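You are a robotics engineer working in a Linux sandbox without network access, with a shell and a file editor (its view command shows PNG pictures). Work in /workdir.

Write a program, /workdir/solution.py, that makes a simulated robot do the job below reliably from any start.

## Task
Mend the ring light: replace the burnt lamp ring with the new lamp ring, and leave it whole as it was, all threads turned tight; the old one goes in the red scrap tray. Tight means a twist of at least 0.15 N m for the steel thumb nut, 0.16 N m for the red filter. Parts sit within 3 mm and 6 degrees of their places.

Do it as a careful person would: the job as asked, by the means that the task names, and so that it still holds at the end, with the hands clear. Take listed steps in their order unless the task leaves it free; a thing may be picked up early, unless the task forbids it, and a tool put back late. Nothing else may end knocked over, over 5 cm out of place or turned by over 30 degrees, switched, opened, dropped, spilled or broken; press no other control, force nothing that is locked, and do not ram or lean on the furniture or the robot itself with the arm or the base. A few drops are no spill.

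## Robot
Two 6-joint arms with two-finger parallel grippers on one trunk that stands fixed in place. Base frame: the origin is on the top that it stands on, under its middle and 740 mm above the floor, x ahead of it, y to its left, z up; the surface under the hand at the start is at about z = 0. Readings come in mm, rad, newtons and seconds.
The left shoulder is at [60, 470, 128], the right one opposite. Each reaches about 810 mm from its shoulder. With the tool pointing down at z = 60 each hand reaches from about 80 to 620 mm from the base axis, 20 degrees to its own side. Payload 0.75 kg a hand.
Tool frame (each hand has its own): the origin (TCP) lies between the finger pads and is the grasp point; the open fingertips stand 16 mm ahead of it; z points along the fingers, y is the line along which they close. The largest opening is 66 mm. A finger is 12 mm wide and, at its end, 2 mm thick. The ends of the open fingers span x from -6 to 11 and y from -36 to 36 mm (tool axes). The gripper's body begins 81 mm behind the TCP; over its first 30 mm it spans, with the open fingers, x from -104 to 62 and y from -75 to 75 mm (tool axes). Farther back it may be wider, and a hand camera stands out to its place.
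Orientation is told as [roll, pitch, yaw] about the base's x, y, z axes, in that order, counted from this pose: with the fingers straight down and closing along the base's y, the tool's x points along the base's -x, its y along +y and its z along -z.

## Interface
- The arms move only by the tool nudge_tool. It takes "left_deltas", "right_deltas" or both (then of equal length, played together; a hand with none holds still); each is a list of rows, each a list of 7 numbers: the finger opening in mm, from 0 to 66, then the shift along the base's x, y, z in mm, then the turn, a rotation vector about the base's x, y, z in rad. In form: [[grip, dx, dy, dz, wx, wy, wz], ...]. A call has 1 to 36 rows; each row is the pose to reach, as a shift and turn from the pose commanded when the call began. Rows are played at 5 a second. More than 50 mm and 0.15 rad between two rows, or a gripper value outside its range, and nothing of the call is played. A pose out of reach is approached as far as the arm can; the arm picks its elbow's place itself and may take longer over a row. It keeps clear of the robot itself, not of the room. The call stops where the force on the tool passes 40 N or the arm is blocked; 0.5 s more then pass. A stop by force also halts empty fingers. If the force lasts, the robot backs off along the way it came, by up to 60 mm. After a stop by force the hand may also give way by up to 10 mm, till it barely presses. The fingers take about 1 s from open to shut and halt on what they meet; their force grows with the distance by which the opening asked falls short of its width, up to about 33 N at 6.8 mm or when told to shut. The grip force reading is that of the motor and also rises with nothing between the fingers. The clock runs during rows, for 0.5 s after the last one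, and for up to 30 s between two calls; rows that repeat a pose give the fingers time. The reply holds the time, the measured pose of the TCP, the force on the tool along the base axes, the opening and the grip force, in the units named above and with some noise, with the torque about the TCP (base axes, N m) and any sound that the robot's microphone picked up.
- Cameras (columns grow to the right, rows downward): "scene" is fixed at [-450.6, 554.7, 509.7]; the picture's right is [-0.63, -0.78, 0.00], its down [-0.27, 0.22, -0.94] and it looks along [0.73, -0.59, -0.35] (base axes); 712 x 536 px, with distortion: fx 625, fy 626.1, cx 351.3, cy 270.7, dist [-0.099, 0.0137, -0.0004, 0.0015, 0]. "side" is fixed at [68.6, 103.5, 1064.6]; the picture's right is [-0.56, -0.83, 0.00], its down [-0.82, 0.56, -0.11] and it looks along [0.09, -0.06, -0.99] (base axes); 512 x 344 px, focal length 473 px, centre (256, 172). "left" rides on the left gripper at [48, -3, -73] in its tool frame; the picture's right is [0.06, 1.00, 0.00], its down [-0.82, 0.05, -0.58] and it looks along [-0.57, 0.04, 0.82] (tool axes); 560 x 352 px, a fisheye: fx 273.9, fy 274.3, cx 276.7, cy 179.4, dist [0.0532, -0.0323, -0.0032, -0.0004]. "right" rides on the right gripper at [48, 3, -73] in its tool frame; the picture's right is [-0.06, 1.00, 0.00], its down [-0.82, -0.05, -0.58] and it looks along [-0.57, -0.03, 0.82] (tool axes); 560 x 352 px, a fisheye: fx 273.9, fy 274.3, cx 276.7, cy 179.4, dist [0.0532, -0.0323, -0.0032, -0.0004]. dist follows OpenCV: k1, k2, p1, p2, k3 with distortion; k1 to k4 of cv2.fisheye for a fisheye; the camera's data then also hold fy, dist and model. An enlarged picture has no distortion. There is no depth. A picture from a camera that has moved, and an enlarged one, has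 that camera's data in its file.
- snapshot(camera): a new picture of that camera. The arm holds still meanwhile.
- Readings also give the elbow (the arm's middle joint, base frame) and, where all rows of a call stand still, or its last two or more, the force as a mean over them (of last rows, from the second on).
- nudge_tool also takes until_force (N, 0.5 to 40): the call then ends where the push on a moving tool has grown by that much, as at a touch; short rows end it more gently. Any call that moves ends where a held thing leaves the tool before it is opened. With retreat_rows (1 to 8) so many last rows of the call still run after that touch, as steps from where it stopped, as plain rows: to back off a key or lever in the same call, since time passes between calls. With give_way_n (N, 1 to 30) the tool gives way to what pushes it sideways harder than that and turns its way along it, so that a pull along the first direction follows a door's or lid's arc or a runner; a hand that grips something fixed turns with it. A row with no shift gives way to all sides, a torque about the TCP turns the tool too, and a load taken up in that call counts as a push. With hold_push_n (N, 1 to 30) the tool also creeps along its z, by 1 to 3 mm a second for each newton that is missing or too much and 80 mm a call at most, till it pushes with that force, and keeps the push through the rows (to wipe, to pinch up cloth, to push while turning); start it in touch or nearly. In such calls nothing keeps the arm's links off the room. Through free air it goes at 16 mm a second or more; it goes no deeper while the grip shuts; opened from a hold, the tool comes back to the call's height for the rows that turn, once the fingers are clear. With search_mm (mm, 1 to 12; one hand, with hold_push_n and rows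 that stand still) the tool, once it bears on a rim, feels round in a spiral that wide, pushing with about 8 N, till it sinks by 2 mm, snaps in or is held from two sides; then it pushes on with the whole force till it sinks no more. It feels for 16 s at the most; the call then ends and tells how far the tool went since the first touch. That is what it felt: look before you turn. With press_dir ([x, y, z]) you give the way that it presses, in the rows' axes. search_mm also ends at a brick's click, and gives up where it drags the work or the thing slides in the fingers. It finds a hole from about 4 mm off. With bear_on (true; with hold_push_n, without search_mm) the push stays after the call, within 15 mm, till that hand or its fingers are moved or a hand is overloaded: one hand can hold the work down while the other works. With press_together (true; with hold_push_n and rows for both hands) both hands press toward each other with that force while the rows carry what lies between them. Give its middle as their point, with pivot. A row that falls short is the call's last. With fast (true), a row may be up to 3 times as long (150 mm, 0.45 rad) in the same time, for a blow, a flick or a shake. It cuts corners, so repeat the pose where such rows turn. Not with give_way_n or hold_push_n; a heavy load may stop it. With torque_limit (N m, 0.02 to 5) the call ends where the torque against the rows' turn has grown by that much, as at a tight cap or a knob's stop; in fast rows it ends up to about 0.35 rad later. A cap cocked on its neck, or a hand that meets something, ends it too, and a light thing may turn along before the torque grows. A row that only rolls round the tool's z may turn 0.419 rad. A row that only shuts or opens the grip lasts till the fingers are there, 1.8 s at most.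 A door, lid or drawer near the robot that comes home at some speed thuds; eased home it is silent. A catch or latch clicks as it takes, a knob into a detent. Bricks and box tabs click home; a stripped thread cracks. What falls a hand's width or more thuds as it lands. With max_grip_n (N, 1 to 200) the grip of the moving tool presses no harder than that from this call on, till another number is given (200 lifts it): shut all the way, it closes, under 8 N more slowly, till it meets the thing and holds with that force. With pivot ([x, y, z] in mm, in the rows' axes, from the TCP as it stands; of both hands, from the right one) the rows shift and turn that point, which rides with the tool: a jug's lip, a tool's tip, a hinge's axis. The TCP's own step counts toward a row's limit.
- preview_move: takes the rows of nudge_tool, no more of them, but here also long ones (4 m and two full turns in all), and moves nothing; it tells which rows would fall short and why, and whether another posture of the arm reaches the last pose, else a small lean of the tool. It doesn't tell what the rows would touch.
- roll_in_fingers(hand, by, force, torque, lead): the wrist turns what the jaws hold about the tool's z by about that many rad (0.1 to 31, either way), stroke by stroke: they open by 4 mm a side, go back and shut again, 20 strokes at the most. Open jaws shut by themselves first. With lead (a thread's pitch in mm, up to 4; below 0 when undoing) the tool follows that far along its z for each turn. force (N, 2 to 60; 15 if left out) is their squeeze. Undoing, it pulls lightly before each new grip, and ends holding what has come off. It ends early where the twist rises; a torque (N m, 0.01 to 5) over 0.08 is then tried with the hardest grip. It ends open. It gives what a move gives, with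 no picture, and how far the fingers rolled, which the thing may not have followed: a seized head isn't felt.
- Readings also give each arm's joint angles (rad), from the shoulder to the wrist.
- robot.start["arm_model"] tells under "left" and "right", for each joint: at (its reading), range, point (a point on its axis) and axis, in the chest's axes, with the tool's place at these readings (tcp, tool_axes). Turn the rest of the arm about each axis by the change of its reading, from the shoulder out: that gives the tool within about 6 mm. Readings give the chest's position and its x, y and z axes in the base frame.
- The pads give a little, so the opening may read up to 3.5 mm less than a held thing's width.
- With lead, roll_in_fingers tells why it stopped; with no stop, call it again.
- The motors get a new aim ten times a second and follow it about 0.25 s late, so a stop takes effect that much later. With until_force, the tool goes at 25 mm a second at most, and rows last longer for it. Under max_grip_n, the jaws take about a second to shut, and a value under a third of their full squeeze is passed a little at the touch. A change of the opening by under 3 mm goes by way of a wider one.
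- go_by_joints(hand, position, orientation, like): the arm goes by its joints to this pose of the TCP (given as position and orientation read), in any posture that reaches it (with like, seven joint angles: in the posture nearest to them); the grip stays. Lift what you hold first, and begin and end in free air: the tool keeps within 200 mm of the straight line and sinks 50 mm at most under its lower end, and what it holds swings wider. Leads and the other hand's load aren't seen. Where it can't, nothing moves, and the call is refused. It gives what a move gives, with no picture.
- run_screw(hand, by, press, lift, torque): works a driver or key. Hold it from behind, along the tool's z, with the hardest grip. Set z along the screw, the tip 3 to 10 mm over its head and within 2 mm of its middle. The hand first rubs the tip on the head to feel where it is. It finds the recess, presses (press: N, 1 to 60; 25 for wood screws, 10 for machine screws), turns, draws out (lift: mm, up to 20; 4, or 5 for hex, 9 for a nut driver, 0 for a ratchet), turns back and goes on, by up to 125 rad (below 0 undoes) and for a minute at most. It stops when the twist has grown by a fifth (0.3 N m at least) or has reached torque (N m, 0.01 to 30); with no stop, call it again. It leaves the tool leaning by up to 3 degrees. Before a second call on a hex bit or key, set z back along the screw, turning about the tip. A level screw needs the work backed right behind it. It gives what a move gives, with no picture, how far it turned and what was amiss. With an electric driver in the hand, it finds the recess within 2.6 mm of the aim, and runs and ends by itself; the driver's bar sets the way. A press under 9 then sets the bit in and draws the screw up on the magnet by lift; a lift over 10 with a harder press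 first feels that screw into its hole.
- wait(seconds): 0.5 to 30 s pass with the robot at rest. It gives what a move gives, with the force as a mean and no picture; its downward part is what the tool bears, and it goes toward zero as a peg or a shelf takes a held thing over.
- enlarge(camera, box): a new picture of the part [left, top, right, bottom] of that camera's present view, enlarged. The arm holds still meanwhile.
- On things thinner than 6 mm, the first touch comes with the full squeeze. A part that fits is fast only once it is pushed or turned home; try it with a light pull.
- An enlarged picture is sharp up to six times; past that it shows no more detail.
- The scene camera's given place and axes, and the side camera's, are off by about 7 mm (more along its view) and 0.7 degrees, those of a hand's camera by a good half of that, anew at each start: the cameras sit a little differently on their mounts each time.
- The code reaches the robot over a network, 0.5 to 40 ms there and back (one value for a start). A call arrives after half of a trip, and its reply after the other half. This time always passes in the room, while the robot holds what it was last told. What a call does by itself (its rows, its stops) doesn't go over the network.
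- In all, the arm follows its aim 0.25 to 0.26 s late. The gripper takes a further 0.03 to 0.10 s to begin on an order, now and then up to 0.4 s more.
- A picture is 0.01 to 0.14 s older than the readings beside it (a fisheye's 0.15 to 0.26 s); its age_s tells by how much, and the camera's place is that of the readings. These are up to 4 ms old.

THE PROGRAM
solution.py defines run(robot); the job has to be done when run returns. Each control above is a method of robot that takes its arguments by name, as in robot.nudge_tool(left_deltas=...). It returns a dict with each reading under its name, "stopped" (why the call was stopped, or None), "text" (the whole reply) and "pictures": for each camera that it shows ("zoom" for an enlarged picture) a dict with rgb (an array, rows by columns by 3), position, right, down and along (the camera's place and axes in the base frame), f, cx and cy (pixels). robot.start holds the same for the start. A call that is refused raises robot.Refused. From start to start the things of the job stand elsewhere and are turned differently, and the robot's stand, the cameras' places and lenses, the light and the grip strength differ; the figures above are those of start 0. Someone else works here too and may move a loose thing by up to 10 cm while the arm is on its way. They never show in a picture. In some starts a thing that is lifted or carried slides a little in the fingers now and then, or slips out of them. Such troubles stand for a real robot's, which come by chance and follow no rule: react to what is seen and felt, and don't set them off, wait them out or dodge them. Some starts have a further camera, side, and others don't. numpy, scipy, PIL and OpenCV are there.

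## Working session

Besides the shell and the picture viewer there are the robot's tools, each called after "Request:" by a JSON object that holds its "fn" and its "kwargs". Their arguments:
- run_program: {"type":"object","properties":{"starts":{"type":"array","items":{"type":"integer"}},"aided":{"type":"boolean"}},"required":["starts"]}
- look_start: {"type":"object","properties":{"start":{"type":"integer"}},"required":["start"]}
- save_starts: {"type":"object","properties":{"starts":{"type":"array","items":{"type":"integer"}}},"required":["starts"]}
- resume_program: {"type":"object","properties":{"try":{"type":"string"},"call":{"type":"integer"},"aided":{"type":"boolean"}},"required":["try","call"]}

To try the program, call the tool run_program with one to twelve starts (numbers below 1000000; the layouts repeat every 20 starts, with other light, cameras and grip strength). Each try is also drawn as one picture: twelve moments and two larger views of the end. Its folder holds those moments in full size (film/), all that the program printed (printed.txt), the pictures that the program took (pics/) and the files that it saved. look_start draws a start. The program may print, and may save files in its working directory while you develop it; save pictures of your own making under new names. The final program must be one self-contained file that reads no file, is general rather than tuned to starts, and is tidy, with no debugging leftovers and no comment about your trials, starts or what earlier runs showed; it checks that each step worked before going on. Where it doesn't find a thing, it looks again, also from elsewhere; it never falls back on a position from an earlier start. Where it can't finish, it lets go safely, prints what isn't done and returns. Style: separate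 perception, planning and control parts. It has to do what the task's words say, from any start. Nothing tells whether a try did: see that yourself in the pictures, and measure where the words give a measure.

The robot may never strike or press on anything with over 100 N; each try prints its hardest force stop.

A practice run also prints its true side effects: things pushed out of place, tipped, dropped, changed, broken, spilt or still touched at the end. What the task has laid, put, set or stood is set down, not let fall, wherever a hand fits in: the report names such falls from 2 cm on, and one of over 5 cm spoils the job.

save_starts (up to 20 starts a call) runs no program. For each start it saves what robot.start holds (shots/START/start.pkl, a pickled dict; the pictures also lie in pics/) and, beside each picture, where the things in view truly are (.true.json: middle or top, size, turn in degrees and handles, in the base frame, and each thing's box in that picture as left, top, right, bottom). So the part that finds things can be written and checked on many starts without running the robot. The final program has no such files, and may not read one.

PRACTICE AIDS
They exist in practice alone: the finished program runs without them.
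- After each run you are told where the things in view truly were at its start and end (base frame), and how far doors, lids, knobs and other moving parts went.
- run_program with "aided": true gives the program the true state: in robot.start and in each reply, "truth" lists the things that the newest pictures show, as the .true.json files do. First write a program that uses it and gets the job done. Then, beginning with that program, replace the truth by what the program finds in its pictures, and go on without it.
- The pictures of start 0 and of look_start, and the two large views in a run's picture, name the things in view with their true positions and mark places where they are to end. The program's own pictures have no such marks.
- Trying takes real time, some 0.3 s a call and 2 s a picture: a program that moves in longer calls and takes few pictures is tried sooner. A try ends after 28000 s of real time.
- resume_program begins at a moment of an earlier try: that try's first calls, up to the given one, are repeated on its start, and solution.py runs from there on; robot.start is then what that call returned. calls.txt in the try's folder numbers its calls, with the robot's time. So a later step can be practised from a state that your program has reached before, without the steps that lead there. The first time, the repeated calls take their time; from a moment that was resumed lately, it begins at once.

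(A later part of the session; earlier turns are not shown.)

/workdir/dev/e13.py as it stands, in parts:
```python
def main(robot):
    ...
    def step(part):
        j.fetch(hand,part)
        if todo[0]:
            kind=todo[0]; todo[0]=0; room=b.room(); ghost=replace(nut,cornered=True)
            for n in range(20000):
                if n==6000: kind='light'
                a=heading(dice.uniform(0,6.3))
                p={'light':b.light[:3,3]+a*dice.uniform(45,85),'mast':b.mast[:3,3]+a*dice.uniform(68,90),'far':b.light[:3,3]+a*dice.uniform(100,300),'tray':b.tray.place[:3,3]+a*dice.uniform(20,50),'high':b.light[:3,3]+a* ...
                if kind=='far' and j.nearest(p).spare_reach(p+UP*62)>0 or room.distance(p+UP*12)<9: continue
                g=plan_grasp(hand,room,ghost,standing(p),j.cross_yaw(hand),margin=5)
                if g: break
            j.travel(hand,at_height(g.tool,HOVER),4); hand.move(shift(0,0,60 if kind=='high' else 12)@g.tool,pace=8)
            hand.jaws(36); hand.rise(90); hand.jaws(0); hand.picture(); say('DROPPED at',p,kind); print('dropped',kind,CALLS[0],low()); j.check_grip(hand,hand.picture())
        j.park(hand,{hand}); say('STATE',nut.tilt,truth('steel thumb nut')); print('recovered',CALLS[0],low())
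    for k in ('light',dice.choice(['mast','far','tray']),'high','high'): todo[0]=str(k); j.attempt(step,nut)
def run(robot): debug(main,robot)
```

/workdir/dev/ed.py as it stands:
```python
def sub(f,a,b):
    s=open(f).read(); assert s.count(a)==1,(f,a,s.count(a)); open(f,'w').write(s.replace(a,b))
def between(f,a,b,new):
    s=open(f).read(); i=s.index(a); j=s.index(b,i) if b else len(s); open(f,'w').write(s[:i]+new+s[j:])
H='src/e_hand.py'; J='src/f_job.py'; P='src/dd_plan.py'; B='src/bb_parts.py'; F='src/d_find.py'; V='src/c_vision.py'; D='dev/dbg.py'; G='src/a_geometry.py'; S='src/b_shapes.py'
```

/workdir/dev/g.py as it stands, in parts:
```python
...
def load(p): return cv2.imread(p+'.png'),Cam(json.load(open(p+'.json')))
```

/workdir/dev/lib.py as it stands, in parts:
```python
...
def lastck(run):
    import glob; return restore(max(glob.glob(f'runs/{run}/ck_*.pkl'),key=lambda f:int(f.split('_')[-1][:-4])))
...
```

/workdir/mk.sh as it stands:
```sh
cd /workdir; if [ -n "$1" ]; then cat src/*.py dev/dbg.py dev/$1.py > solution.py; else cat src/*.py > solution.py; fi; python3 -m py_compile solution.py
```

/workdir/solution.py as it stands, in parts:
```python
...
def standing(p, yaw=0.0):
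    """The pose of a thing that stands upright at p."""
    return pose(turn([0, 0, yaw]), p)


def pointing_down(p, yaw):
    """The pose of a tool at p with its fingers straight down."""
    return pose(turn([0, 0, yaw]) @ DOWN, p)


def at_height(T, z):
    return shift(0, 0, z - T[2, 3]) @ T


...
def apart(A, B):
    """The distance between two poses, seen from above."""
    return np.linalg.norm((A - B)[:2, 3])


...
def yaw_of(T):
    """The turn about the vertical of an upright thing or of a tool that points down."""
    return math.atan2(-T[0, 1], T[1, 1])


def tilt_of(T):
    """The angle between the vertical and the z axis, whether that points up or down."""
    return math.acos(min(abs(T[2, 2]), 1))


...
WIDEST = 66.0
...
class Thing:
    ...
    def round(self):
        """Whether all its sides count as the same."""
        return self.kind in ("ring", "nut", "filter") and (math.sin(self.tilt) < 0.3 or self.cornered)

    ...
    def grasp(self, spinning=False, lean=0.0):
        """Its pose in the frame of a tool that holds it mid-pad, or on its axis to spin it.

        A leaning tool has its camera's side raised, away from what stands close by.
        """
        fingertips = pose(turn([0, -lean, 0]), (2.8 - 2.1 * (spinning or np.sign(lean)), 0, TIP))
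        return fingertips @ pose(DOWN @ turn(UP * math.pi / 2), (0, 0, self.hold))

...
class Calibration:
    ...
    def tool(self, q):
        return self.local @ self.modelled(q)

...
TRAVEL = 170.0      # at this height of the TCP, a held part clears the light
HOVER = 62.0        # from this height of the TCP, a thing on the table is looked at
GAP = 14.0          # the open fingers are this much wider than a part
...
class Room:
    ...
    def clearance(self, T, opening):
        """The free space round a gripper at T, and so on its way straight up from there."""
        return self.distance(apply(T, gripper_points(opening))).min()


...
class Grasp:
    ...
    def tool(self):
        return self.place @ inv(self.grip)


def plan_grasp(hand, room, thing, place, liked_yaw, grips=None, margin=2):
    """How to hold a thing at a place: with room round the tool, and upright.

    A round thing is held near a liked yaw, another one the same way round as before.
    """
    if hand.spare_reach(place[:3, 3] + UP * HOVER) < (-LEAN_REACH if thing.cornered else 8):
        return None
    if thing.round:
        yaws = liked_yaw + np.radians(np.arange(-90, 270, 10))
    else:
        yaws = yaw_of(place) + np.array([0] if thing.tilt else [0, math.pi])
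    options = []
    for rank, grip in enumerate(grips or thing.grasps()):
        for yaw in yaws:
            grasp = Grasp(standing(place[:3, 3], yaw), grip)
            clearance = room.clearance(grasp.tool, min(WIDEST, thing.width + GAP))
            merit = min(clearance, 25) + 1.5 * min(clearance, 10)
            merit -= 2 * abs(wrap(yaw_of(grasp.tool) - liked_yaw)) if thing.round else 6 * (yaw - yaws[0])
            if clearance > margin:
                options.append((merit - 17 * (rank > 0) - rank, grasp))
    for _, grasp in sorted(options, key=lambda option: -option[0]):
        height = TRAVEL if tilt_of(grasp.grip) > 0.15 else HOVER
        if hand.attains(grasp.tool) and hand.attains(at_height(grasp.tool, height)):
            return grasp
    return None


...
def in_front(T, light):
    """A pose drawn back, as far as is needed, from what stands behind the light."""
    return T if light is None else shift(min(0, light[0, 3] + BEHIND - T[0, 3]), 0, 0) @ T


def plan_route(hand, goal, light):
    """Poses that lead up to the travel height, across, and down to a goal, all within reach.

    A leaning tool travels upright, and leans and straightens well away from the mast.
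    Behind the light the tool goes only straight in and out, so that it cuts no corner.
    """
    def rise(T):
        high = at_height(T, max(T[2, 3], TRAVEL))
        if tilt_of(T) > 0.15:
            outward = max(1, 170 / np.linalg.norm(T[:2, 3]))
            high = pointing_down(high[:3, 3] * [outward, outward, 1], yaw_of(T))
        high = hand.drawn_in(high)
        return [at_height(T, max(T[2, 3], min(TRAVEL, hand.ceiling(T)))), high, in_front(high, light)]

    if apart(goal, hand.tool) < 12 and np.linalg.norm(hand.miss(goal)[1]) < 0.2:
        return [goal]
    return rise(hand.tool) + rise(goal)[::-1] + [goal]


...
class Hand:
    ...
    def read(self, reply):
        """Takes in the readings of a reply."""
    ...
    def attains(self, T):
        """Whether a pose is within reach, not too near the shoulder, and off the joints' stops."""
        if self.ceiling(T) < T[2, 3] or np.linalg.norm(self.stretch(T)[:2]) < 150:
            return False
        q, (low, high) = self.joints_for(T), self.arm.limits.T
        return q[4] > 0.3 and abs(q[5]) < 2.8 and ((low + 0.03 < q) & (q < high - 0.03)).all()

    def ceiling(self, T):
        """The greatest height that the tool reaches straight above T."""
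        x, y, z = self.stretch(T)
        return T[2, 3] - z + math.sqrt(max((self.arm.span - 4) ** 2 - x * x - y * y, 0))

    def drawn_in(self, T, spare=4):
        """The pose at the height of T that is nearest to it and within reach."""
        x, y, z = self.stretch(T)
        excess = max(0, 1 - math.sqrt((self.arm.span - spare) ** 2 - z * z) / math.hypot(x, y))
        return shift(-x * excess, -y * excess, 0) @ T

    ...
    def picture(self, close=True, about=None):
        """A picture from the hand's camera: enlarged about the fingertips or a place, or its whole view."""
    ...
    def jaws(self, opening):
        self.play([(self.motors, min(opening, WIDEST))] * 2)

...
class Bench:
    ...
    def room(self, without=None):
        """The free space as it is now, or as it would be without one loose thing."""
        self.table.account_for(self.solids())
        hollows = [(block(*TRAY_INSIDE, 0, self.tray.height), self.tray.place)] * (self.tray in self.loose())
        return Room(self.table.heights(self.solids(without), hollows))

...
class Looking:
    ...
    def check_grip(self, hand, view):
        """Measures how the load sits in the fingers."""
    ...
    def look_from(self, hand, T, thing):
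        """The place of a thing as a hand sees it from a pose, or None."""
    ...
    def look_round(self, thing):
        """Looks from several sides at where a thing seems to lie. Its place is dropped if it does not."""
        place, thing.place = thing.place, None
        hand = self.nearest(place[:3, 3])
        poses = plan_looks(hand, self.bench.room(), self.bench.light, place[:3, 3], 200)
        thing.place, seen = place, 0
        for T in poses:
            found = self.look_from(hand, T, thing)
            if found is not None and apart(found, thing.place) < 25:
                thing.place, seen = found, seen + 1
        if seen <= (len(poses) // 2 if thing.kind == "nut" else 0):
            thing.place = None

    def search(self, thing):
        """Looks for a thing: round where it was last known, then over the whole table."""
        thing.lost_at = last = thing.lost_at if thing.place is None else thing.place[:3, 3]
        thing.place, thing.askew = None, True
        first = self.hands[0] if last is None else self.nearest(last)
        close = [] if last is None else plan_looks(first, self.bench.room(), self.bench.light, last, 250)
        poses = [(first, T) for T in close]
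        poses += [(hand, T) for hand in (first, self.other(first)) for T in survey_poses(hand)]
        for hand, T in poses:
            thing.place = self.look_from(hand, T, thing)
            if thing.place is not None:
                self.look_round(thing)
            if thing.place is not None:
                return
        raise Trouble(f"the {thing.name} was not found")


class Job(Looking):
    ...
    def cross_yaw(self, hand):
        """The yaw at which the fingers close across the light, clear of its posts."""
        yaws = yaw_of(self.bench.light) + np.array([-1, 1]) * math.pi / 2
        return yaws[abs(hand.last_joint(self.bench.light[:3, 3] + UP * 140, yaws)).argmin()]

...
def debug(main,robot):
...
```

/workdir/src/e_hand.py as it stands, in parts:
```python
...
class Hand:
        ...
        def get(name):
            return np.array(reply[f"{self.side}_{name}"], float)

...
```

```bash
cd /workdir; cat > /tmp/e.py <<'EOF'
exec(open('dev/ed.py').read())
between(P,'''        high = at_height(T, max(T[2, 3], TRAVEL))
''','''    if apart(goal, hand.tool) < 12''','''        high = upright = hand.drawn_in(at_height(T, max(T[2, 3], TRAVEL)))
        if tilt_of(T) > 0.15:
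            outward = max(1, 170 / np.linalg.norm(T[:2, 3]))
            upright = hand.drawn_in(pointing_down(high[:3, 3] * [outward, outward, 1], yaw_of(T)))
        straight_up = at_height(T, max(T[2, 3], min(TRAVEL, hand.ceiling(T))))
        return [straight_up, high, upright, in_front(upright, light)]

''')
sub(P,'''    options = []
    for rank, grip in''','''    options, opening = [], min(WIDEST, thing.width + GAP)
    for rank, grip in''')
sub(P,'room.clearance(grasp.tool, min(WIDEST, thing.width + GAP))','room.clearance(grasp.tool, opening)')
sub(P,'''            if clearance > margin:
''','''            if clearance > margin - thing.cornered:
''')
sub(P,'''        height = TRAVEL if tilt_of(grasp.grip) > 0.15 else HOVER
        if hand.attains(grasp.tool) and hand.attains(at_height(grasp.tool, height)):
            return grasp
''','''        way_up = [at_height(grasp.tool, HOVER)]
        if tilt_of(grasp.grip) > 0.15:
            way_up += [hand.drawn_in(at_height(grasp.tool, z), 5) for z in (100, 135, TRAVEL)]
        if hand.attains(grasp.tool) and all(hand.attains(T) and room.clearance(T, opening) > 0 for T in way_up):
            return grasp
''')
sub(P,'''        way_up = [at_height(grasp.tool, HOVER)]
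''','''        way_up = [grasp.tool, at_height(grasp.tool, HOVER)]
''')
sub(P,'if hand.attains(grasp.tool) and all(hand','if all(hand')
between(J,'''        thing.place, seen = place, 0
''','    def search(self, thing):','''        thing.place, seen = place, []
        for T in poses:
            found = self.look_from(hand, T, thing)
            if found is not None and apart(found, thing.place) < 25:
                seen.append(found[:2, 3])
                thing.place = standing((*np.mean(seen, axis=0), found[2, 3]), yaw_of(found))
        if len(seen) <= (len(poses) // 2 if thing.kind == "nut" else 0):
            thing.place = None

''')
s=open('dev/e13.py').read()
s=s.replace("j.check_grip(hand,hand.picture())\n","\n            if not low() or low()[0][0][2]<0: print('on the floor'); raise SystemExit\n            j.check_grip(hand,hand.picture())\n")
s=s.replace("def run(robot): debug(main,robot)","def run(robot):\n    with suppress(SystemExit): debug(main,robot)").replace("if not low() or low()","if low() and low()")
s=s.replace("hand.jaws(0); hand.picture(); say","hand.jaws(0); robot.wait(seconds=4); hand.picture(); say")
open('dev/e13.py','w').write(s)
EOF
python3 /tmp/e.py && sh mk.sh && awk 'length>110' solution.py; export OMP_NUM_THREADS=1 OPENBLAS_NUM_THREADS=1; cat > /tmp/c.py <<'EOF'
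exec(open('/workdir/dev/lib.py').read())
j=lastck('038_start2'); b=j.bench; nut=b.parts[6]; nut.place=standing((392,-30.5,0),1.6); nut.tilt=1.57; nut.cornered=True
for h in j.hands:
    g=plan_grasp(h,b.room(nut),nut,nut.place,j.cross_yaw(h)); print(g and (g.tool[:3,3],np.degrees(yaw_of(g.tool)),tilt_of(g.tool),[(T[:3,3].round(),round(tilt_of(T),2)) for T in plan_route(h,at_height(g.tool,62),b.light)][4:]))
EOF
python3 /tmp/c.py; (timeout 500 python3 dev/sim.py 200 215 > /tmp/s0 2>&1 & timeout 500 python3 dev/sim.py 215 230 > /tmp/s1 2>&1; wait); cat /tmp/s0 /tmp/s1 | cut -c1-260 | tr '\n' ';'
```

```text
(array([396.95, -25.76,  20.11]), np.float64(-136.2085491375319), 0.6499999999999999, [(array([368.,   7., 170.]), 0.0), (array([368.,   7., 170.]), 0.0), (array([381., -11., 170.]), 0.65), (array([397., -26.,  89.]), 0.65), (array([397., -26.,  62.]), 0.65)])
(array([399.53, -30.  ,  20.68]), np.float64(3.7914508624681003), 0.30000000000000016, [(array([383., -51., 170.]), 0.0), (array([383., -51., 170.]), 0.0), (array([383., -51., 170.]), 0.3), (array([400., -30.,  93.]), 0.3), (array([400., -30.,  62.]), 0.3)])
200 ok 10;201 ok 9;202 ok 10;203 ok 9;204 ok 10;205 ok 8;206 ok 9;207 ok 8;208 ok 9;209 ok 9;210 ok 9;211 ok 10;212 ok 9;213 ok 10;214 ok 9;215 ok 9;216 ok 9;217 ok 9;218 ok 10;219 ok 10;220 ok 9;221 ok 10;222 ok 9;223 ok 9;224 ok 10;225 ok 10;226 ok 8;227 ok 10;228 ok 9;229 ok 9;
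```

```bash
cd /workdir; sh mk.sh e13 && echo built; tail -n 9 dev/e13.py | cut -c1-200; rm -rf runs/038_start4/pics
```

```text
built
                if g: break
            j.travel(hand,at_height(g.tool,HOVER),4); hand.move(shift(0,0,60 if kind=='high' else 12)@g.tool,pace=8)
            hand.jaws(36); hand.rise(90); hand.jaws(0); robot.wait(seconds=4); hand.picture(); say('DROPPED at',p,kind); print('dropped',kind,CALLS[0],low()); 
            if low() and low()[0][0][2]<0: print('on the floor'); raise SystemExit
            j.check_grip(hand,hand.picture())
        j.park(hand,{hand}); say('STATE',nut.tilt,truth('steel thumb nut')); print('recovered',CALLS[0],low())
    for k in ('light',dice.choice(['mast','far','tray']),'high','high'): todo[0]=str(k); j.attempt(step,nut)
def run(robot):
    with suppress(SystemExit): debug(main,robot)
```

Request:
{"fn": "run_program", "kwargs": {"starts": [2,5,158,10], "aided": true}}

```text
start 2: the program ran to its end; ended at 1012 s after 673 calls; force stops 0; side effects: none; picture: runs/039_start2/film.png
truly, at the start (base frame, mm): lamp ring middle [162.0, 93.0, 7.0], turned 175.0 degrees; reflector ring middle [310.0, 30.0, 82.0], turned -90.0 degrees; diffuser ring middle [310.0, 30.0, 93.0], turned -90.0 degrees; polariser ring middle [310.0, 30.0, 103.0], turned -90.0 degrees; lamp clamp middle [310.0, 30.0, 113.0], turned -90.0 degrees; steel thumb nut middle [310.0, 73.0, 125.0], turned -90.0 degrees; steel thumb nut middle [310.0, -13.0, 125.0], turned -90.0 degrees; red filter middle [310.0, 30.0, 124.0], turned -90.0 degrees; burnt lamp ring middle [310.0, 30.0, 69.0], turned -90.0 degrees; red scrap tray top [339.0, -130.0, 4.0], turned 67.0 degrees; scrap tray middle [339.0, -130.0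, 14.0], turned 67.0 degrees; ring light leaflet middle [601.0, 69.0, 133.0], turned -95.0 degrees
truly, at the end (base frame, mm): lamp ring middle [162.0, 93.0, 7.0], turned 175.0 degrees; reflector ring middle [310.0, 30.0, 82.0], turned -90.0 degrees; diffuser ring middle [310.0, 30.0, 93.0], turned -90.0 degrees; polariser ring middle [310.0, 30.0, 103.0], turned -90.0 degrees; lamp clamp middle [310.0, 30.0, 113.0], turned -90.0 degrees; steel thumb nut middle [310.0, 73.0, 125.0], turned -90.0 degrees; steel thumb nut middle [218.0, -153.0, 8.0], turned 114.0 degrees; red filter middle [310.0, 30.0, 124.0], turned -90.0 degrees; burnt lamp ring middle [310.0, 30.0, 69.0], turned -90.0 degrees; red scrap tray top [339.0, -130.0, 4.0], turned 67.0 degrees; scrap tray middle [339.0, -130.0, 14.0], turned 67.0 degrees; notebook middle [600.0, 490.0, 7.0], turned -82.0 degrees; ring light leaflet middle [601.0, 69.0, 133.0], turned -95.0 degrees
dropped light 124 [([372.0, -24.0, 12.0], 91.0, 90)]
Amiss: the right thumb nut is not in the fingers.
recovered 259 [([218.0, -154.0, 8.0], -14.0, 0)]
dropped mast 276 [([7.0, -65.0, 9.0], -17.0, 2)]
Amiss: the right thumb nut sits askew in the fingers.
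Amiss: stopped in row 8 (right hand): the held thing left the tool; the commanded pose is now the measured one.
recovered 363 [([217.0, -153.0, 8.0], 73.0, 0)]
dropped high 381 [([390.0, 88.0, 8.0], 82.0, 180)]
Amiss: the right thumb nut is not in the fingers.
recovered 507 [([218.0, -155.0, 8.0], 92.0, 0)]
dropped high 525 [([237.0, 6.0, 8.0], -93.0, 180)]
Amiss: the right thumb nut is not in the fingers.
Amiss: stopped in row 9 (right hand): the held thing left the tool; the commanded pose is now the measured one.
Amiss: the right hand does not get to [326. -13. 170.].
recovered 673 [([218.0, -153.0, 8.0], 114.0, 0)]

start 5: the program ran to its end; ended at 808 s after 537 calls; force stops 0; side effects: none; picture: runs/039_start5/film.png
truly, at the start (base frame, mm): lamp ring middle [292.0, -44.0, 7.0], turned 163.0 degrees; reflector ring middle [260.0, 80.0, 82.0], turned -90.0 degrees; diffuser ring middle [260.0, 80.0, 93.0], turned -90.0 degrees; polariser ring middle [260.0, 80.0, 103.0], turned -90.0 degrees; lamp clamp middle [260.0, 80.0, 113.0], turned -90.0 degrees; steel thumb nut middle [260.0, 123.0, 125.0], turned -90.0 degrees; steel thumb nut middle [260.0, 37.0, 125.0], turned -90.0 degrees; red filter middle [260.0, 80.0, 124.0], turned -90.0 degrees; burnt lamp ring middle [260.0, 80.0, 69.0], turned -90.0 degrees; red scrap tray top [230.0, -220.0, 4.0], turned -90.0 degrees; ring light leaflet middle [507.0, 196.0, 133.0], turned -78.0 degrees; scrap tray middle [230.0, -220.0, 14.0], turned -90.0 degrees
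truly, at the end (base frame, mm): lamp ring middle [292.0, -44.0, 7.0], turned 163.0 degrees; reflector ring middle [260.0, 80.0, 82.0], turned -90.0 degrees; diffuser ring middle [260.0, 80.0, 93.0], turned -90.0 degrees; polariser ring middle [260.0, 80.0, 103.0], turned -90.0 degrees; lamp clamp middle [260.0, 80.0, 113.0], turned -90.0 degrees; steel thumb nut middle [248.0, 131.0, 16.0], turned 175.0 degrees; steel thumb nut middle [260.0, 37.0, 125.0], turned -90.0 degrees; red filter middle [260.0, 80.0, 124.0], turned -90.0 degrees; burnt lamp ring middle [260.0, 80.0, 69.0], turned -90.0 degrees; red scrap tray top [230.0, -220.0, 4.0], turned -90.0 degrees; ring light leaflet middle [507.0, 196.0, 133.0], turned -78.0 degrees; scrap tray middle [230.0, -220.0, 14.0], turned -90.0 degrees; pen pot middle [600.0, -420.0, 49.0], turned -90.0 degrees
dropped light 114 [([263.0, 148.0, 9.0], -158.0, 12)]
Amiss: the left thumb nut is not in the fingers.
recovered 198 [([320.0, 226.0, 8.0], -148.0, 0)]
dropped far 214 [([426.0, -1.0, 8.0], 178.0, 0)]
Amiss: the left thumb nut is not in the fingers.
recovered 321 [([318.0, 227.0, 8.0], 4.0, 0)]
dropped high 337 [([186.0, 45.0, 8.0], 136.0, 180)]
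Amiss: the left thumb nut is not in the fingers.
recovered 441 [([318.0, 228.0, 8.0], 116.0, 0)]
dropped high 458 [([248.0, 131.0, 16.0], 175.0, 180)]
Amiss: the left thumb nut is not in the fingers.
Amiss: no hand can get at the left thumb nut.
Amiss: no hand can get at the left thumb nut.
Amiss: no hand can get at the left thumb nut.
Amiss: no hand can get at the left thumb nut.
Amiss: no hand can get at the left thumb nut.
CRASH Trouble('this step failed again and again')

start 158: the program ran to its end; ended at 917 s after 586 calls; force stops 0; side effects: none; picture: runs/039_start158/film.png
truly, at the start (base frame, mm): lamp ring middle [107.0, 174.0, 7.0], turned 108.0 degrees; reflector ring middle [210.0, 80.0, 82.0], turned -90.0 degrees; diffuser ring middle [210.0, 80.0, 93.0], turned -90.0 degrees; polariser ring middle [210.0, 80.0, 103.0], turned -90.0 degrees; lamp clamp middle [210.0, 80.0, 113.0], turned -90.0 degrees; steel thumb nut middle [210.0, 123.0, 125.0], turned -90.0 degrees; steel thumb nut middle [210.0, 37.0, 125.0], turned -90.0 degrees; red filter middle [210.0, 80.0, 124.0], turned -90.0 degrees; burnt lamp ring middle [210.0, 80.0, 69.0], turned -90.0 degrees; red scrap tray top [225.0, -35.0, 4.0], turned 7.0 degrees; scrap tray middle [225.0, -35.0, 14.0], turned 7.0 degrees; ring light leaflet middle [442.0, 107.0, 133.0], turned -92.0 degrees; notebook middle [500.0, 540.0, 7.0], turned -82.0 degrees
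truly, at the end (base frame, mm): lamp ring middle [107.0, 174.0, 7.0], turned 108.0 degrees; reflector ring middle [210.0, 80.0, 82.0], turned -90.0 degrees; diffuser ring middle [210.0, 80.0, 93.0], turned -90.0 degrees; polariser ring middle [210.0, 80.0, 103.0], turned -90.0 degrees; lamp clamp middle [210.0, 80.0, 113.0], turned -90.0 degrees; steel thumb nut middle [210.0, 123.0, 125.0], turned -90.0 degrees; steel thumb nut middle [251.0, 236.0, 8.0], turned 109.0 degrees; red filter middle [210.0, 80.0, 124.0], turned -90.0 degrees; burnt lamp ring middle [210.0, 80.0, 69.0], turned -90.0 degrees; red scrap tray top [225.0, -35.0, 4.0], turned 7.0 degrees; ring light leaflet middle [453.0, 105.0, 133.0], turned -92.0 degrees; scrap tray middle [225.0, -35.0, 14.0], turned 7.0 degrees; pen pot middle [550.0, -420.0, 49.0], turned -90.0 degrees; notebook middle [500.0, 540.0, 7.0], turned -82.0 degrees; steel parts dish middle [520.0, -690.0, 21.0], turned -90.0 degrees
dropped light 115 [([241.0, 157.0, 12.0], 179.0, 90)]
Amiss: the right thumb nut is not in the fingers.
recovered 190 [([251.0, 237.0, 8.0], 15.0, 0)]
dropped mast 207 [([55.0, -39.0, 8.0], 16.0, 0)]
Amiss: the right thumb nut is not in the fingers.
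recovered 281 [([250.0, 236.0, 8.0], -135.0, 0)]
dropped high 297 [([138.0, 37.0, 12.0], -28.0, 90)]
Amiss: the right thumb nut is not in the fingers.
Amiss: no hand can get at the right thumb nut.
Amiss: no hand can get at the right thumb nut.
recovered 433 [([251.0, 234.0, 8.0], 165.0, 0)]
dropped high 450 [([334.0, 123.0, 8.0], 96.0, 180)]
Amiss: the right thumb nut is not in the fingers.
recovered 586 [([251.0, 236.0, 8.0], 109.0, 0)]

start 10: the program ran to its end; ended at 1021 s after 719 calls; force stops 0; side effects: none; picture: runs/039_start10/film.png
truly, at the start (base frame, mm): lamp ring middle [81.0, -75.0, 7.0], turned -164.0 degrees; reflector ring middle [210.0, 80.0, 82.0], turned -90.0 degrees; diffuser ring middle [210.0, 80.0, 93.0], turned -90.0 degrees; polariser ring middle [210.0, 80.0, 103.0], turned -90.0 degrees; lamp clamp middle [210.0, 80.0, 113.0], turned -90.0 degrees; steel thumb nut middle [210.0, 123.0, 125.0], turned -90.0 degrees; steel thumb nut middle [210.0, 37.0, 125.0], turned -90.0 degrees; red filter middle [210.0, 80.0, 124.0], turned -90.0 degrees; burnt lamp ring middle [210.0, 80.0, 69.0], turned -90.0 degrees; red scrap tray top [246.0, -56.0, 4.0], turned -66.0 degrees; ring light leaflet middle [483.0, 190.0, 133.0], turned -84.0 degrees; scrap tray middle [246.0, -56.0, 14.0], turned -66.0 degrees
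truly, at the end (base frame, mm): lamp ring middle [81.0, -75.0, 7.0], turned -164.0 degrees; reflector ring middle [210.0, 80.0, 82.0], turned -90.0 degrees; diffuser ring middle [210.0, 80.0, 93.0], turned -90.0 degrees; polariser ring middle [210.0, 80.0, 103.0], turned -90.0 degrees; lamp clamp middle [210.0, 80.0, 113.0], turned -90.0 degrees; steel thumb nut middle [210.0, 123.0, 125.0], turned -90.0 degrees; steel thumb nut middle [260.0, 234.0, 8.0], turned 115.0 degrees; red filter middle [210.0, 80.0, 124.0], turned -90.0 degrees; burnt lamp ring middle [210.0, 80.0, 69.0], turned -90.0 degrees; red scrap tray top [246.0, -56.0, 4.0], turned -66.0 degrees; ring light leaflet middle [483.0, 190.0, 133.0], turned -84.0 degrees; scrap tray middle [246.0, -56.0, 14.0], turned -66.0 degrees; pen pot middle [550.0, -420.0, 49.0], turned -90.0 degrees; notebook middle [500.0, 540.0, 7.0], turned -82.0 degrees; steel parts dish middle [520.0, -690.0, 21.0], turned -90.0 degrees
dropped light 113 [([322.0, 33.0, 11.0], 107.0, 44)]
Amiss: the right thumb nut is not in the fingers.
Amiss: stopped in row 5 (left hand): the held thing left the tool; the commanded pose is now the measured one.
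recovered 277 [([259.0, 233.0, 8.0], -154.0, 0)]
dropped light 293 [([144.0, 100.0, 8.0], 49.0, 0)]
Amiss: the right thumb nut is not in the fingers.
recovered 369 [([258.0, 233.0, 8.0], 39.0, 0)]
dropped high 386 [([320.0, 68.0, 8.0], -4.0, 180)]
Amiss: the right thumb nut is not in the fingers.
Amiss: the right thumb nut is not in the fingers.
recovered 504 [([259.0, 232.0, 8.0], -54.0, 0)]
dropped high 520 [([374.0, 461.0, 12.0], -116.0, 90)]
Amiss: the right thumb nut is not in the fingers.
Amiss: stopped in row 9 (left hand): the held thing left the tool; the commanded pose is now the measured one.
recovered 719 [([260.0, 234.0, 8.0], 115.0, 0)]
```

```bash
cd /workdir; python3 - <<'EOF'
import pickle
L=pickle.load(open('runs/039_start158/log.pkl','rb')); last={}
for l in L:
    for t in l['truth'] or []:
        if t['name'] in('ring light leaflet',) and last.get(t['name'])!=t.get('centre'): last[t['name']]=t.get('centre'); print(l['n'],t['name'],t.get('centre'))
EOF
for r in 039_start2 039_start10 038_start156; do echo == $r; grep -v "sight \|ways\|push" runs/$r/log.txt | grep -B7 "STOPPED\|! check_grip\|! travel" | grep -v "^--" | cut -c1-190 | awk '/DROPPED/{skip=1} {buf=buf $0 "\n"} /STOPPED|! /{if(!skip) printf "%s\n", buf; buf=""; skip=0}'; done
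```

```text
5 ring light leaflet [442.0, 107.0, 133.0]
490 ring light leaflet [443.0, 107.0, 133.0]
497 ring light leaflet [453.0, 105.0, 133.0]
== 039_start2
 277  434  > clear_hands
 278  435   TEXT right hand out of reach, approached as far as the arm can: row 1 (row 1: the arm would meet the robot's body; short by 15.0 mm and 0.035 rad)
 278  435  > fetch right right thumb nut
 278  435   > park right [right]
 279  436    TEXT right hand out of reach, approached as far as the arm can: row 1 (row 1: the arm would meet the robot's body; short by 26.0 mm and 0.07 rad)
 280  438    STOPPED stopped in row 8 (right hand): the held thing left the tool; the commanded pose is now the [-1.1, -0.7, -0.2] [0.6, 2.1, 1.7] [283.3, 445.1, 255.1] [98.2, -88.8, 108.4]

 555  845    travel right [243.5  -0.4  62. ]/-176 [-1.6 -0.3  3.3] lean 0.60
 558  846    find right thumb nut [252.8   2.6   0. ]/-0 tilt 3.14 [([310.0, 73.0, 125.0], -90.0, 0), ([237.0, 6.0, 8.0], -93.0, 180)]
 560  850    travel right [244.1   2.   40.8]/-176 [-0.8  1.2  1. ] lean 0.60
 562  850    find right thumb nut [253.2   2.2   0. ]/-0 tilt 3.14 [([310.0, 73.0, 125.0], -90.0, 0), ([237.0, 6.0, 8.0], -93.0, 180)]
 563  852    settle 1.2 True [ 0.1  0.5 -0.5]
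 566  855    grip [44.5 -0.   0.   0.   4.7 -4.4] w 22.9 at [264.1   2.5  37.2] [([310.0, 73.0, 125.0], -90.0, 0), ([236.0, 5.0, 42.0], -93.0, 180)]
 566  855   > park right [right]
 567  858    STOPPED stopped in row 9 (right hand): the held thing left the tool; the commanded pose is now the [0.3, -0.3, 0.6] [1.4, 10.1, 1.1] [282.4, 445.0, 255.7] [231.1, 8.3, 161.6]

 567  858    TEXT heard: thud
 567  858    ! move stopped in row 9 (right hand): the held thing left the tool; the commanded pose is now the measured one

 567  858  > clear_hands
 568  859  > locate right thumb nut
 573  867   ! travel the right hand does not get to [326. -13. 170.]

== 039_start10
 218  354    lower_to [250. 220.   0.]/27 True
 218  354   > pick_up left right thumb nut
 219  359    travel left [254.  217.8  62. ]/-33 [-0.6  0.1 -0.5] 
 222  360    find right thumb nut [252.4 220.3   0. ]/-0 tilt 0.00 [([210.0, 123.0, 125.0], -90.0, 0), ([258.0, 233.0, 8.0], -169.0, 0)]
 223  362    travel left [254.8 218.8  40.8]/-33 [-0.2 -0.1 -0.4] 
 225  362    find right thumb nut [252.4 219.8   0. ]/-0 tilt 0.00 [([210.0, 123.0, 125.0], -90.0, 0), ([258.0, 233.0, 8.0], -169.0, 0)]
 226  364    settle 1.2 True [-0.5 -0.1  0.4]
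 228  367    STOPPED stopped in row 5 (left hand): the held thing left the tool; the commanded pose is now the  [1.6, -1.3, 0.9] [0.1, 0.3, 0.1] [258.8, 226.6, 55.8] [297.2, -425.3, 258.2]

 416  618    travel left [310.6  46.9  40.8]/-63 [ 0.8  0.5 -0.1] lean 0.30
 418  618    find right thumb nut [308.4  52.7   0. ]/-0 tilt 3.14 [([210.0, 123.0, 125.0], -90.0, 0), ([320.0, 68.0, 8.0], -4.0, 180)]
 420  622    settle 1.2 True [0.  0.6 1.1]
 423  624    grip [44.5 -0.   0.   0.   5.7 -5. ] w 22.7 at [303.1  62.3  33.2] [([210.0, 123.0, 125.0], -90.0, 0), ([320.0, 68.0, 44.0], -4.0, 180)]
 423  624   > park left [left]
 424  632    travel left [255.4 218.9 170. ]/-3 [-0.4 -1.   1. ] lean 0.78
 426  637    travel left [221.3 220.4  62. ]/-3 [-1.4 -2.7 -1. ] lean 0.78
 427  637    ! check_grip the right thumb nut is not in the fingers

 657  954    travel left [254.5 218.4  62. ]/-33 [ 0.3  1.  -0.7] 
 660  955    find right thumb nut [254.  221.8   0. ]/-0 tilt 0.00 [([210.0, 123.0, 125.0], -90.0, 0), ([261.0, 234.0, 8.0], 105.0, 0)]
 661  957    travel left [256.3 220.3  40.8]/-33 [ 0.3  1.1 -0.3] 
 663  957    find right thumb nut [253. 220.   0.]/-0 tilt 0.00 [([210.0, 123.0, 125.0], -90.0, 0), ([261.0, 234.0, 8.0], 105.0, 0)]
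 666  962    settle 1.2 False [0.1 0.7 0.6]
 669  964    grip [ 0.  -0.   0.  -0.   0.2  1. ] w 22.0 at [253.3 218.8  35.1] [([210.0, 123.0, 125.0], -90.0, 0), ([261.0, 232.0, 43.0], 105.0, 0)]
 669  964  > park left [left]
 670  967   STOPPED stopped in row 9 (left hand): the held thing left the tool; the commanded pose is now the  [0.0, 0.0, -0.4] [0.0, -0.5, 0.4] [294.8, 201.9, 172.0] [297.2, -425.3, 258.2]

== 038_start156
  72  151    back 0.5 count 5.17 
  73  152    settle 0.9 True [ 0.6  0.6 -0.3]
  74  157    roll -5.30 [251.1 -20.6 143. ] yaw -143 w 22.0 F [ -0.5   0.6 -21. ] tw -0.05
  76  162    back 0.3 count 6.02 
  78  164    settle 0.9 True [-0.1  0.1 -0.6]
  79  166    roll -1.13 [251.9 -19.7 146.2] yaw -22 w 22.3 F [ 1.2  1.1 -3.5] tw 0.02
  80  167    pull True 9.5 [ 1.3  2.1 -3.4]
  82  169   ! check_grip the right thumb nut is not in the fingers

 384  604  > fetch right right thumb nut
 384  604   > pick_up left right thumb nut
 386  614    travel left [175.8  98.6  62. ]/151 [ 2.2 -0.2 -0.5] lean 0.60
 389  615    find right thumb nut [181.9  93.8   0. ]/-0 tilt 3.14 [([260.0, 73.0, 125.0], -90.0, 0), ([191.0, 103.0, 8.0], -79.0, 180)]
 390  617    travel left [174.3  98.   40.8]/151 [-0.2 -0.3  0.2] lean 0.60
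 392  617    find right thumb nut [180.4  93.    0. ]/0 tilt 3.14 [([260.0, 73.0, 125.0], -90.0, 0), ([191.0, 103.0, 8.0], -79.0, 180)]
 393  620    settle 1.2 True [-0.5  0.7 -1.1]
 396  622    ! check_grip the right thumb nut is not in the fingers
```

```bash
cd /workdir; grep -v "ways" runs/039_start2/log.txt | awk '$1>=566 && $1<=580' | cut -c1-300; echo; grep -v "ways" runs/039_start158/log.txt | awk '$1>=480 && $1<=503' | cut -c1-190; echo;  grep -v "ways" runs/039_start158/log.txt | awk '$1>=318 && $1<=380' | grep -v "travel.*200" | cut -c1-150
```

```text
 566  855    grip [44.5 -0.   0.   0.   4.7 -4.4] w 22.9 at [264.1   2.5  37.2] [([310.0, 73.0, 125.0], -90.0, 0), ([236.0, 5.0, 42.0], -93.0, 180)]
 566  855   > park right [right]
 567  858    STOPPED stopped in row 9 (right hand): the held thing left the tool; the commanded pose is now the [0.3, -0.3, 0.6] [1.4, 10.1, 1.1] [282.4, 445.0, 255.7] [231.1, 8.3, 161.6]
 567  858    TEXT heard: thud
 567  858    ! move stopped in row 9 (right hand): the held thing left the tool; the commanded pose is now the measured one
 567  858  > clear_hands
 568  859  > locate right thumb nut
 573  867   ! travel the right hand does not get to [326. -13. 170.]
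 573  867  > clear_hands
 573  867  > locate right thumb nut
 574  868   travel right [326.3 -13.5 170. ]/94 [-2.8  2.1  4.2] 
 576  870   sight 0.70 [ 0.  -0.3  0.  -0.2  0.9  0.2]
 576  870   lift right thumb nut None  
 576  870   > search right thumb nut
 578  879    travel left [227.4  43.7 250. ]/-67 [ 3.  -0.5  0.9] 

 481  758   find right thumb nut [342.7 113.6   0. ]/-0 tilt 3.14 [([210.0, 123.0, 125.0], -90.0, 0), ([334.0, 123.0, 8.0], 96.0, 180)]
 482  763   travel left [299.7 120.5 200. ]/-7 [1.1 1.7 0.3] 
 484  763   find right thumb nut [346.  116.7   0. ]/0 tilt 3.14 [([210.0, 123.0, 125.0], -90.0, 0), ([334.0, 123.0, 8.0], 96.0, 180)]
 484  763   > pick_up left right thumb nut
 485  769    travel left [341.1 118.1  62. ]/-51 [-1.2 -2.2  0.6] lean 0.45
 488  770    find right thumb nut [342.5 115.2   0. ]/0 tilt 3.14 [([210.0, 123.0, 125.0], -90.0, 0), ([334.0, 123.0, 8.0], 96.0, 180)]
 489  777    travel left [342.5 112.2  40.8]/-91 [-0.8  1.  -0. ] 
 491  777    find right thumb nut [343.8 115.2   0. ]/-0 tilt 3.14 [([210.0, 123.0, 125.0], -90.0, 0), ([334.0, 123.0, 8.0], 96.0, 180)]
 494  782    settle 1.2 False [ 0.   0.5 -1.6]
 496  785    push [-1.7  0.3  3. ] [345.  112.   55.9] yaw -90 w 22.6 F [ 4.5 -4.2 -1.3] tw -0.00
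 497  785    grip [ 0.   0.   0.5  0.   0.2 -3.5] w 22.6 at [345.  115.1  33.4] [([210.0, 123.0, 125.0], -90.0, 0), ([336.0, 123.0, 41.0], 97.0, 180)]
 497  785   > park left [left]
 498  789    travel left [303.7 203.7 170. ]/-31 [-0.6 -1.   1.8] 
 500  792    travel left [262.8 228.9  62. ]/-22 [-2.   0.6 -0.1] 
 501  792    grip [ 0.   0.   0.5  0.   0.2 -3.5] w 22.6 at [262.  229.4  39.6] [([210.0, 123.0, 125.0], -90.0, 0), ([251.0, 236.0, 46.0], 166.0, 180)]
 503  795    push [0.1 0.2 1. ] [262.7 228.7  26.5] yaw -21 w 22.6 F [-0.2  0.6 -1.2] tw -0.03

 319  526    find right thumb nut [144.7  28.5   0. ]/-28 tilt 1.57 [([210.0, 123.0, 125.0], -90.0, 0), ([138.0, 37.0, 12.0], -28.0, 90)]
 322  531    find right thumb nut [148.1  28.9   0. ]/-30 tilt 1.57 [([210.0, 123.0, 125.0], -90.0, 0), ([138.0, 37.0, 12.0], -28.0, 90)]
 322  531  > fetch left right thumb nut
 325  535   find right thumb nut [144.   28.6   0. ]/-30 tilt 1.57 [([210.0, 123.0, 125.0], -90.0, 0), ([138.0, 37.0, 12.0], -28.0, 90)]
 328  538   find right thumb nut [144.4  28.4   0. ]/-29 tilt 1.57 [([210.0, 123.0, 125.0], -90.0, 0), ([138.0, 37.0, 12.0], -28.0, 90)]
 331  542   find right thumb nut [145.4  29.3   0. ]/-29 tilt 1.57 [([210.0, 123.0, 125.0], -90.0, 0), ([138.0, 37.0, 12.0], -28.0, 90)]
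 334  547   find right thumb nut [147.6  29.2   0. ]/-30 tilt 1.57 [([210.0, 123.0, 125.0], -90.0, 0), ([138.0, 37.0, 12.0], -28.0, 90)]
 337  551   find right thumb nut [144.6  28.5   0. ]/-28 tilt 1.57 [([210.0, 123.0, 125.0], -90.0, 0), ([138.0, 37.0, 12.0], -28.0, 90)]
 340  555   find right thumb nut [145.5  29.6   0. ]/-30 tilt 1.57 [([210.0, 123.0, 125.0], -90.0, 0), ([138.0, 37.0, 12.0], -28.0, 90)]
 340  555  ! fetch no hand can get at the right thumb nut
 340  555  > clear_hands
 340  555  > fetch left right thumb nut
 343  560   find right thumb nut [147.4  29.3   0. ]/-29 tilt 1.57 [([210.0, 123.0, 125.0], -90.0, 0), ([138.0, 37.0, 12.0], -28.0, 90)]
 346  564   find right thumb nut [144.4  28.3   0. ]/-28 tilt 1.57 [([210.0, 123.0, 125.0], -90.0, 0), ([138.0, 37.0, 12.0], -28.0, 90)]
 349  569   find right thumb nut [148.4  28.8   0. ]/-29 tilt 1.57 [([210.0, 123.0, 125.0], -90.0, 0), ([138.0, 37.0, 12.0], -28.0, 90)]
 349  569  ! fetch no hand can get at the right thumb nut
 349  569  > clear_hands
 349  569  > fetch left right thumb nut
 349  569   > pick_up left right thumb nut
 350  574    travel left [143.6  31.4  62. ]/-41 [-2.2  1.5  1. ] lean 0.45
 353  575    find right thumb nut [146.7  28.7   0. ]/-31 tilt 1.57 [([210.0, 123.0, 125.0], -90.0, 0), ([138.0, 37.0, 12.0], -28.0, 90)]
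 355  578    travel left [143.6  31.3  40.8]/-41 [-0.1  0.6  0.5] lean 0.45
 357  578    find right thumb nut [146.5  28.5   0. ]/-32 tilt 1.57 [([210.0, 123.0, 125.0], -90.0, 0), ([138.0, 37.0, 12.0], -28.0, 90)]
 359  582    settle 1.2 True [-0.7  0.4  1.1]
 361  584    push [-0.1 -3.2 -0.3] [143.8  33.6  55.7] yaw -41 w 15.3 F [-0.5 -2.5 -0.4] tw 0.05
 362  584    grip [ 21.1  18.2 -79.6  -0.    1.6  -2.7] w 15.3 at [146.9  30.8  34. ] [([210.0, 123.0, 125.0], -90.0, 0), ([137.0, 37.0, 48.0], -41.0,
 362  584   > park left [left]
 364  594    travel left [221.4 236.1 170. ]/171 [ 0.4 -0.1 -0.7] lean 0.45
 366  599    travel left [264.1 229.4  62. ]/171 [ 1.1 -1.3  0.1] lean 0.45
 367  599    grip [ 21.1  18.2 -79.6  -0.    1.6  -2.7] w 15.3 at [258.9 231.3  40.2] [([210.0, 123.0, 125.0], -90.0, 0), ([250.0, 238.0, 54.0], 170.0
 369  602    push [-0.6 -0.4 -0.3] [264.7 229.7  27.1] yaw 171 w 15.3 F [-0.8  1.2 -1.4] tw 0.00
 370  604    push [-1.4  0.7 -0.2] [265.4 228.7  24.9] yaw 171 w 15.3 F [-2.   2.1 -1.3] tw 0.01
 371  605    push [-0.9  1.7 -2. ] [264.9 227.7  24.7] yaw 171 w 15.3 F [-2.1  0.7 -0.2] tw -0.01
 372  606    push [-1.9  1.3 -0.2] [266.  228.1  20.9] yaw 171 w 15.3 F [-0.8  0.7 -0.5] tw 0.01
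 373  607    push [-2.2  1.4 -1.3] [266.2 228.   20.1] yaw 171 w 15.3 F [ 0.6 -0.8  2.2] tw -0.00
 373  607    touch True -1.7 [ 0.6 -0.8  2.2]
 375  610    push [-1.2  0.9 -0.9] [267.3 227.2  62.9] yaw 171 w 33.6 F [ 2.4 -1.5  0. ] tw 0.04
 377  610    find right thumb nut [281.4 227.    0. ]/172 tilt 1.57 [([210.0, 123.0, 125.0], -90.0, 0), ([273.0, 231.0, 12.0], -9.0, 90)]
 377  610    lower_to [260. 230.   0.]/179 True
 377  610   > pick_up left right thumb nut
 380  625    travel left [282.7 235.6  62. ]/82 [0.3 0.4 0.5] lean 0.60
```

```bash
cd /workdir; cat > /tmp/c.py <<'EOF'
exec(open('/workdir/dev/lib.py').read())
for run,a,z in (('039_start2',566,575),('039_start2',279,286),('039_start10',227,233),('039_start10',669,674)):
  j=lastck(run); D=pickle.load(open(f'runs/{run}/drv.pkl','rb')); print(run)
  for n,side,m0,st,k,sag,m1,load,F in D:
    if a<=n<=z:
        h=j.hands[side=='right']; print(n,k,h.calibration.tool(st[-1])[:3,3].round(),h.calibration.tool(m1)[:3,3].round(),np.degrees(m1-st[-1]).round(1),np.degrees(sag).round(1))
EOF
python3 /tmp/c.py
```

```text
039_start2
568 2 [245.   2. 160.] [249.   1. 166.] [ 0.1 -0.8  0.4 -1.2 -0.3  0.8] [ 0.  -0.4 -0.6 -1.   0.4  0.9]
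569 19 [327. -14. 170.] [331. -16. 181.] [ 0.7  1.6 -4.9 -3.3  4.6  1.7] [ 0.  -0.5 -0.6 -1.   0.4  0.9]
570 3 [327. -14. 170.] [332. -16. 182.] [ 0.5  1.2 -4.4 -2.9  3.8  1.4] [-0.3 -1.  -0.1 -0.6 -0.   0.5]
571 3 [327. -14. 170.] [332. -16. 187.] [ 0.4  0.6 -4.2 -2.6  3.5  0.9] [-0.4 -1.4  0.3 -0.1 -0.5  0. ]
572 3 [327. -14. 170.] [331. -17. 186.] [ 0.1 -0.  -2.9 -1.9  2.7  0.9] [-0.6 -1.6  0.8  0.4 -0.9 -0.3]
574 3 [327. -14. 170.] [330. -16. 166.] [-0.7 -0.5  1.7  0.7 -1.4 -0.7] [-0.6 -1.6  1.2  0.8 -1.4 -0.7]
575 2 [330. -16. 166.] [330. -16. 160.] [-0.1 -0.1  1.3  0.4 -1.2  0. ] [-0.4 -1.4  0.8  0.5 -0.9 -0.4]
039_start2
279 22 [ 206. -123.  170.] [ 32. -91.  32.] [ 16.7   3.3  35.2  65.8 -57.8 -32.8] [ 0.  -0.9 -0.5  0.1 -0.1  0.2]
281 2 [118. -99. 110.] [120. -99. 112.] [-0.3 -0.3  0.   0.2 -0.1  0.5] [-0.4 -1.2 -0.9 -0.4  0.3  0.7]
282 7 [ 120. -100.  170.] [124. -99. 179.] [-0.5 -1.  -0.4 -0.2 -0.   0.3] [-0.4 -1.2 -0.9 -0.4  0.3  0.7]
283 14 [328. -13. 170.] [332. -16. 180.] [-0.3 -1.3  0.3 -0.6 -0.5  0.7] [-0.4 -1.8 -0.9 -0.4  0.3  0.7]
284 3 [326. -13. 170.] [328. -13. 177.] [-0.  -0.6 -0.1 -0.5 -0.1  0.6] [-0.3 -1.3 -1.1 -0.2  0.5  0.4]
285 3 [326. -13. 170.] [327. -12. 172.] [-0.  -0.2 -0.  -0.1 -0.3  0.3] [-0.3 -1.  -1.   0.   0.6  0.1]
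286 2 [327. -12. 172.] [328. -12. 172.] [ 0.  -0.1  0.  -0.3 -0.1  0.4] [-0.3 -0.9 -1.   0.1  0.7  0. ]
039_start10
227 2 [254. 218.  18.] [254. 218.  18.] [-0. -0. -0. -0.  0.  0.] [-0.  -0.7 -0.5 -0.1 -0.   0.1]
229 2 [255. 218.  54.] [255. 218.  54.] [-0.1 -0.1 -0.1  0.   0.3 -0.1] [-0.  -0.7 -0.5 -0.1 -0.   0.1]
230 12 [255. 218. 170.] [257. 217. 175.] [-0.2 -0.2 -0.7 -0.   0.2  0.1] [-0.  -0.7 -0.5 -0.1 -0.   0.1]
231 10 [200.  25. 170.] [202.  23. 174.] [-0.4  0.2 -1.1  0.3  0.6 -0.3] [-0.  -1.1 -0.5 -0.1 -0.   0.1]
232 2 [202.  23. 174.] [202.  22. 175.] [-0.1  0.  -0.2  0.2  0.1 -0.2] [ 0.1 -1.1 -0.  -0.3 -0.2  0.3]
039_start10
671 2 [292. 192. 169.] [292. 192. 169.] [ 0. -0. -0. -0.  0.  0.] [ 0.2 -0.4 -0.2 -0.  -0.1  0.2]
672 11 [199.  25. 170.] [199.  23. 172.] [-0.1  0.2 -0.7  0.6  0.5 -0.5] [ 0.2 -0.7 -0.2 -0.  -0.1  0.2]
673 2 [199.  23. 172.] [197.  23. 173.] [ 0.   0.  -0.1  0.4  0.   0. ] [ 0.2 -0.8  0.1 -0.2 -0.3  0.4]
```

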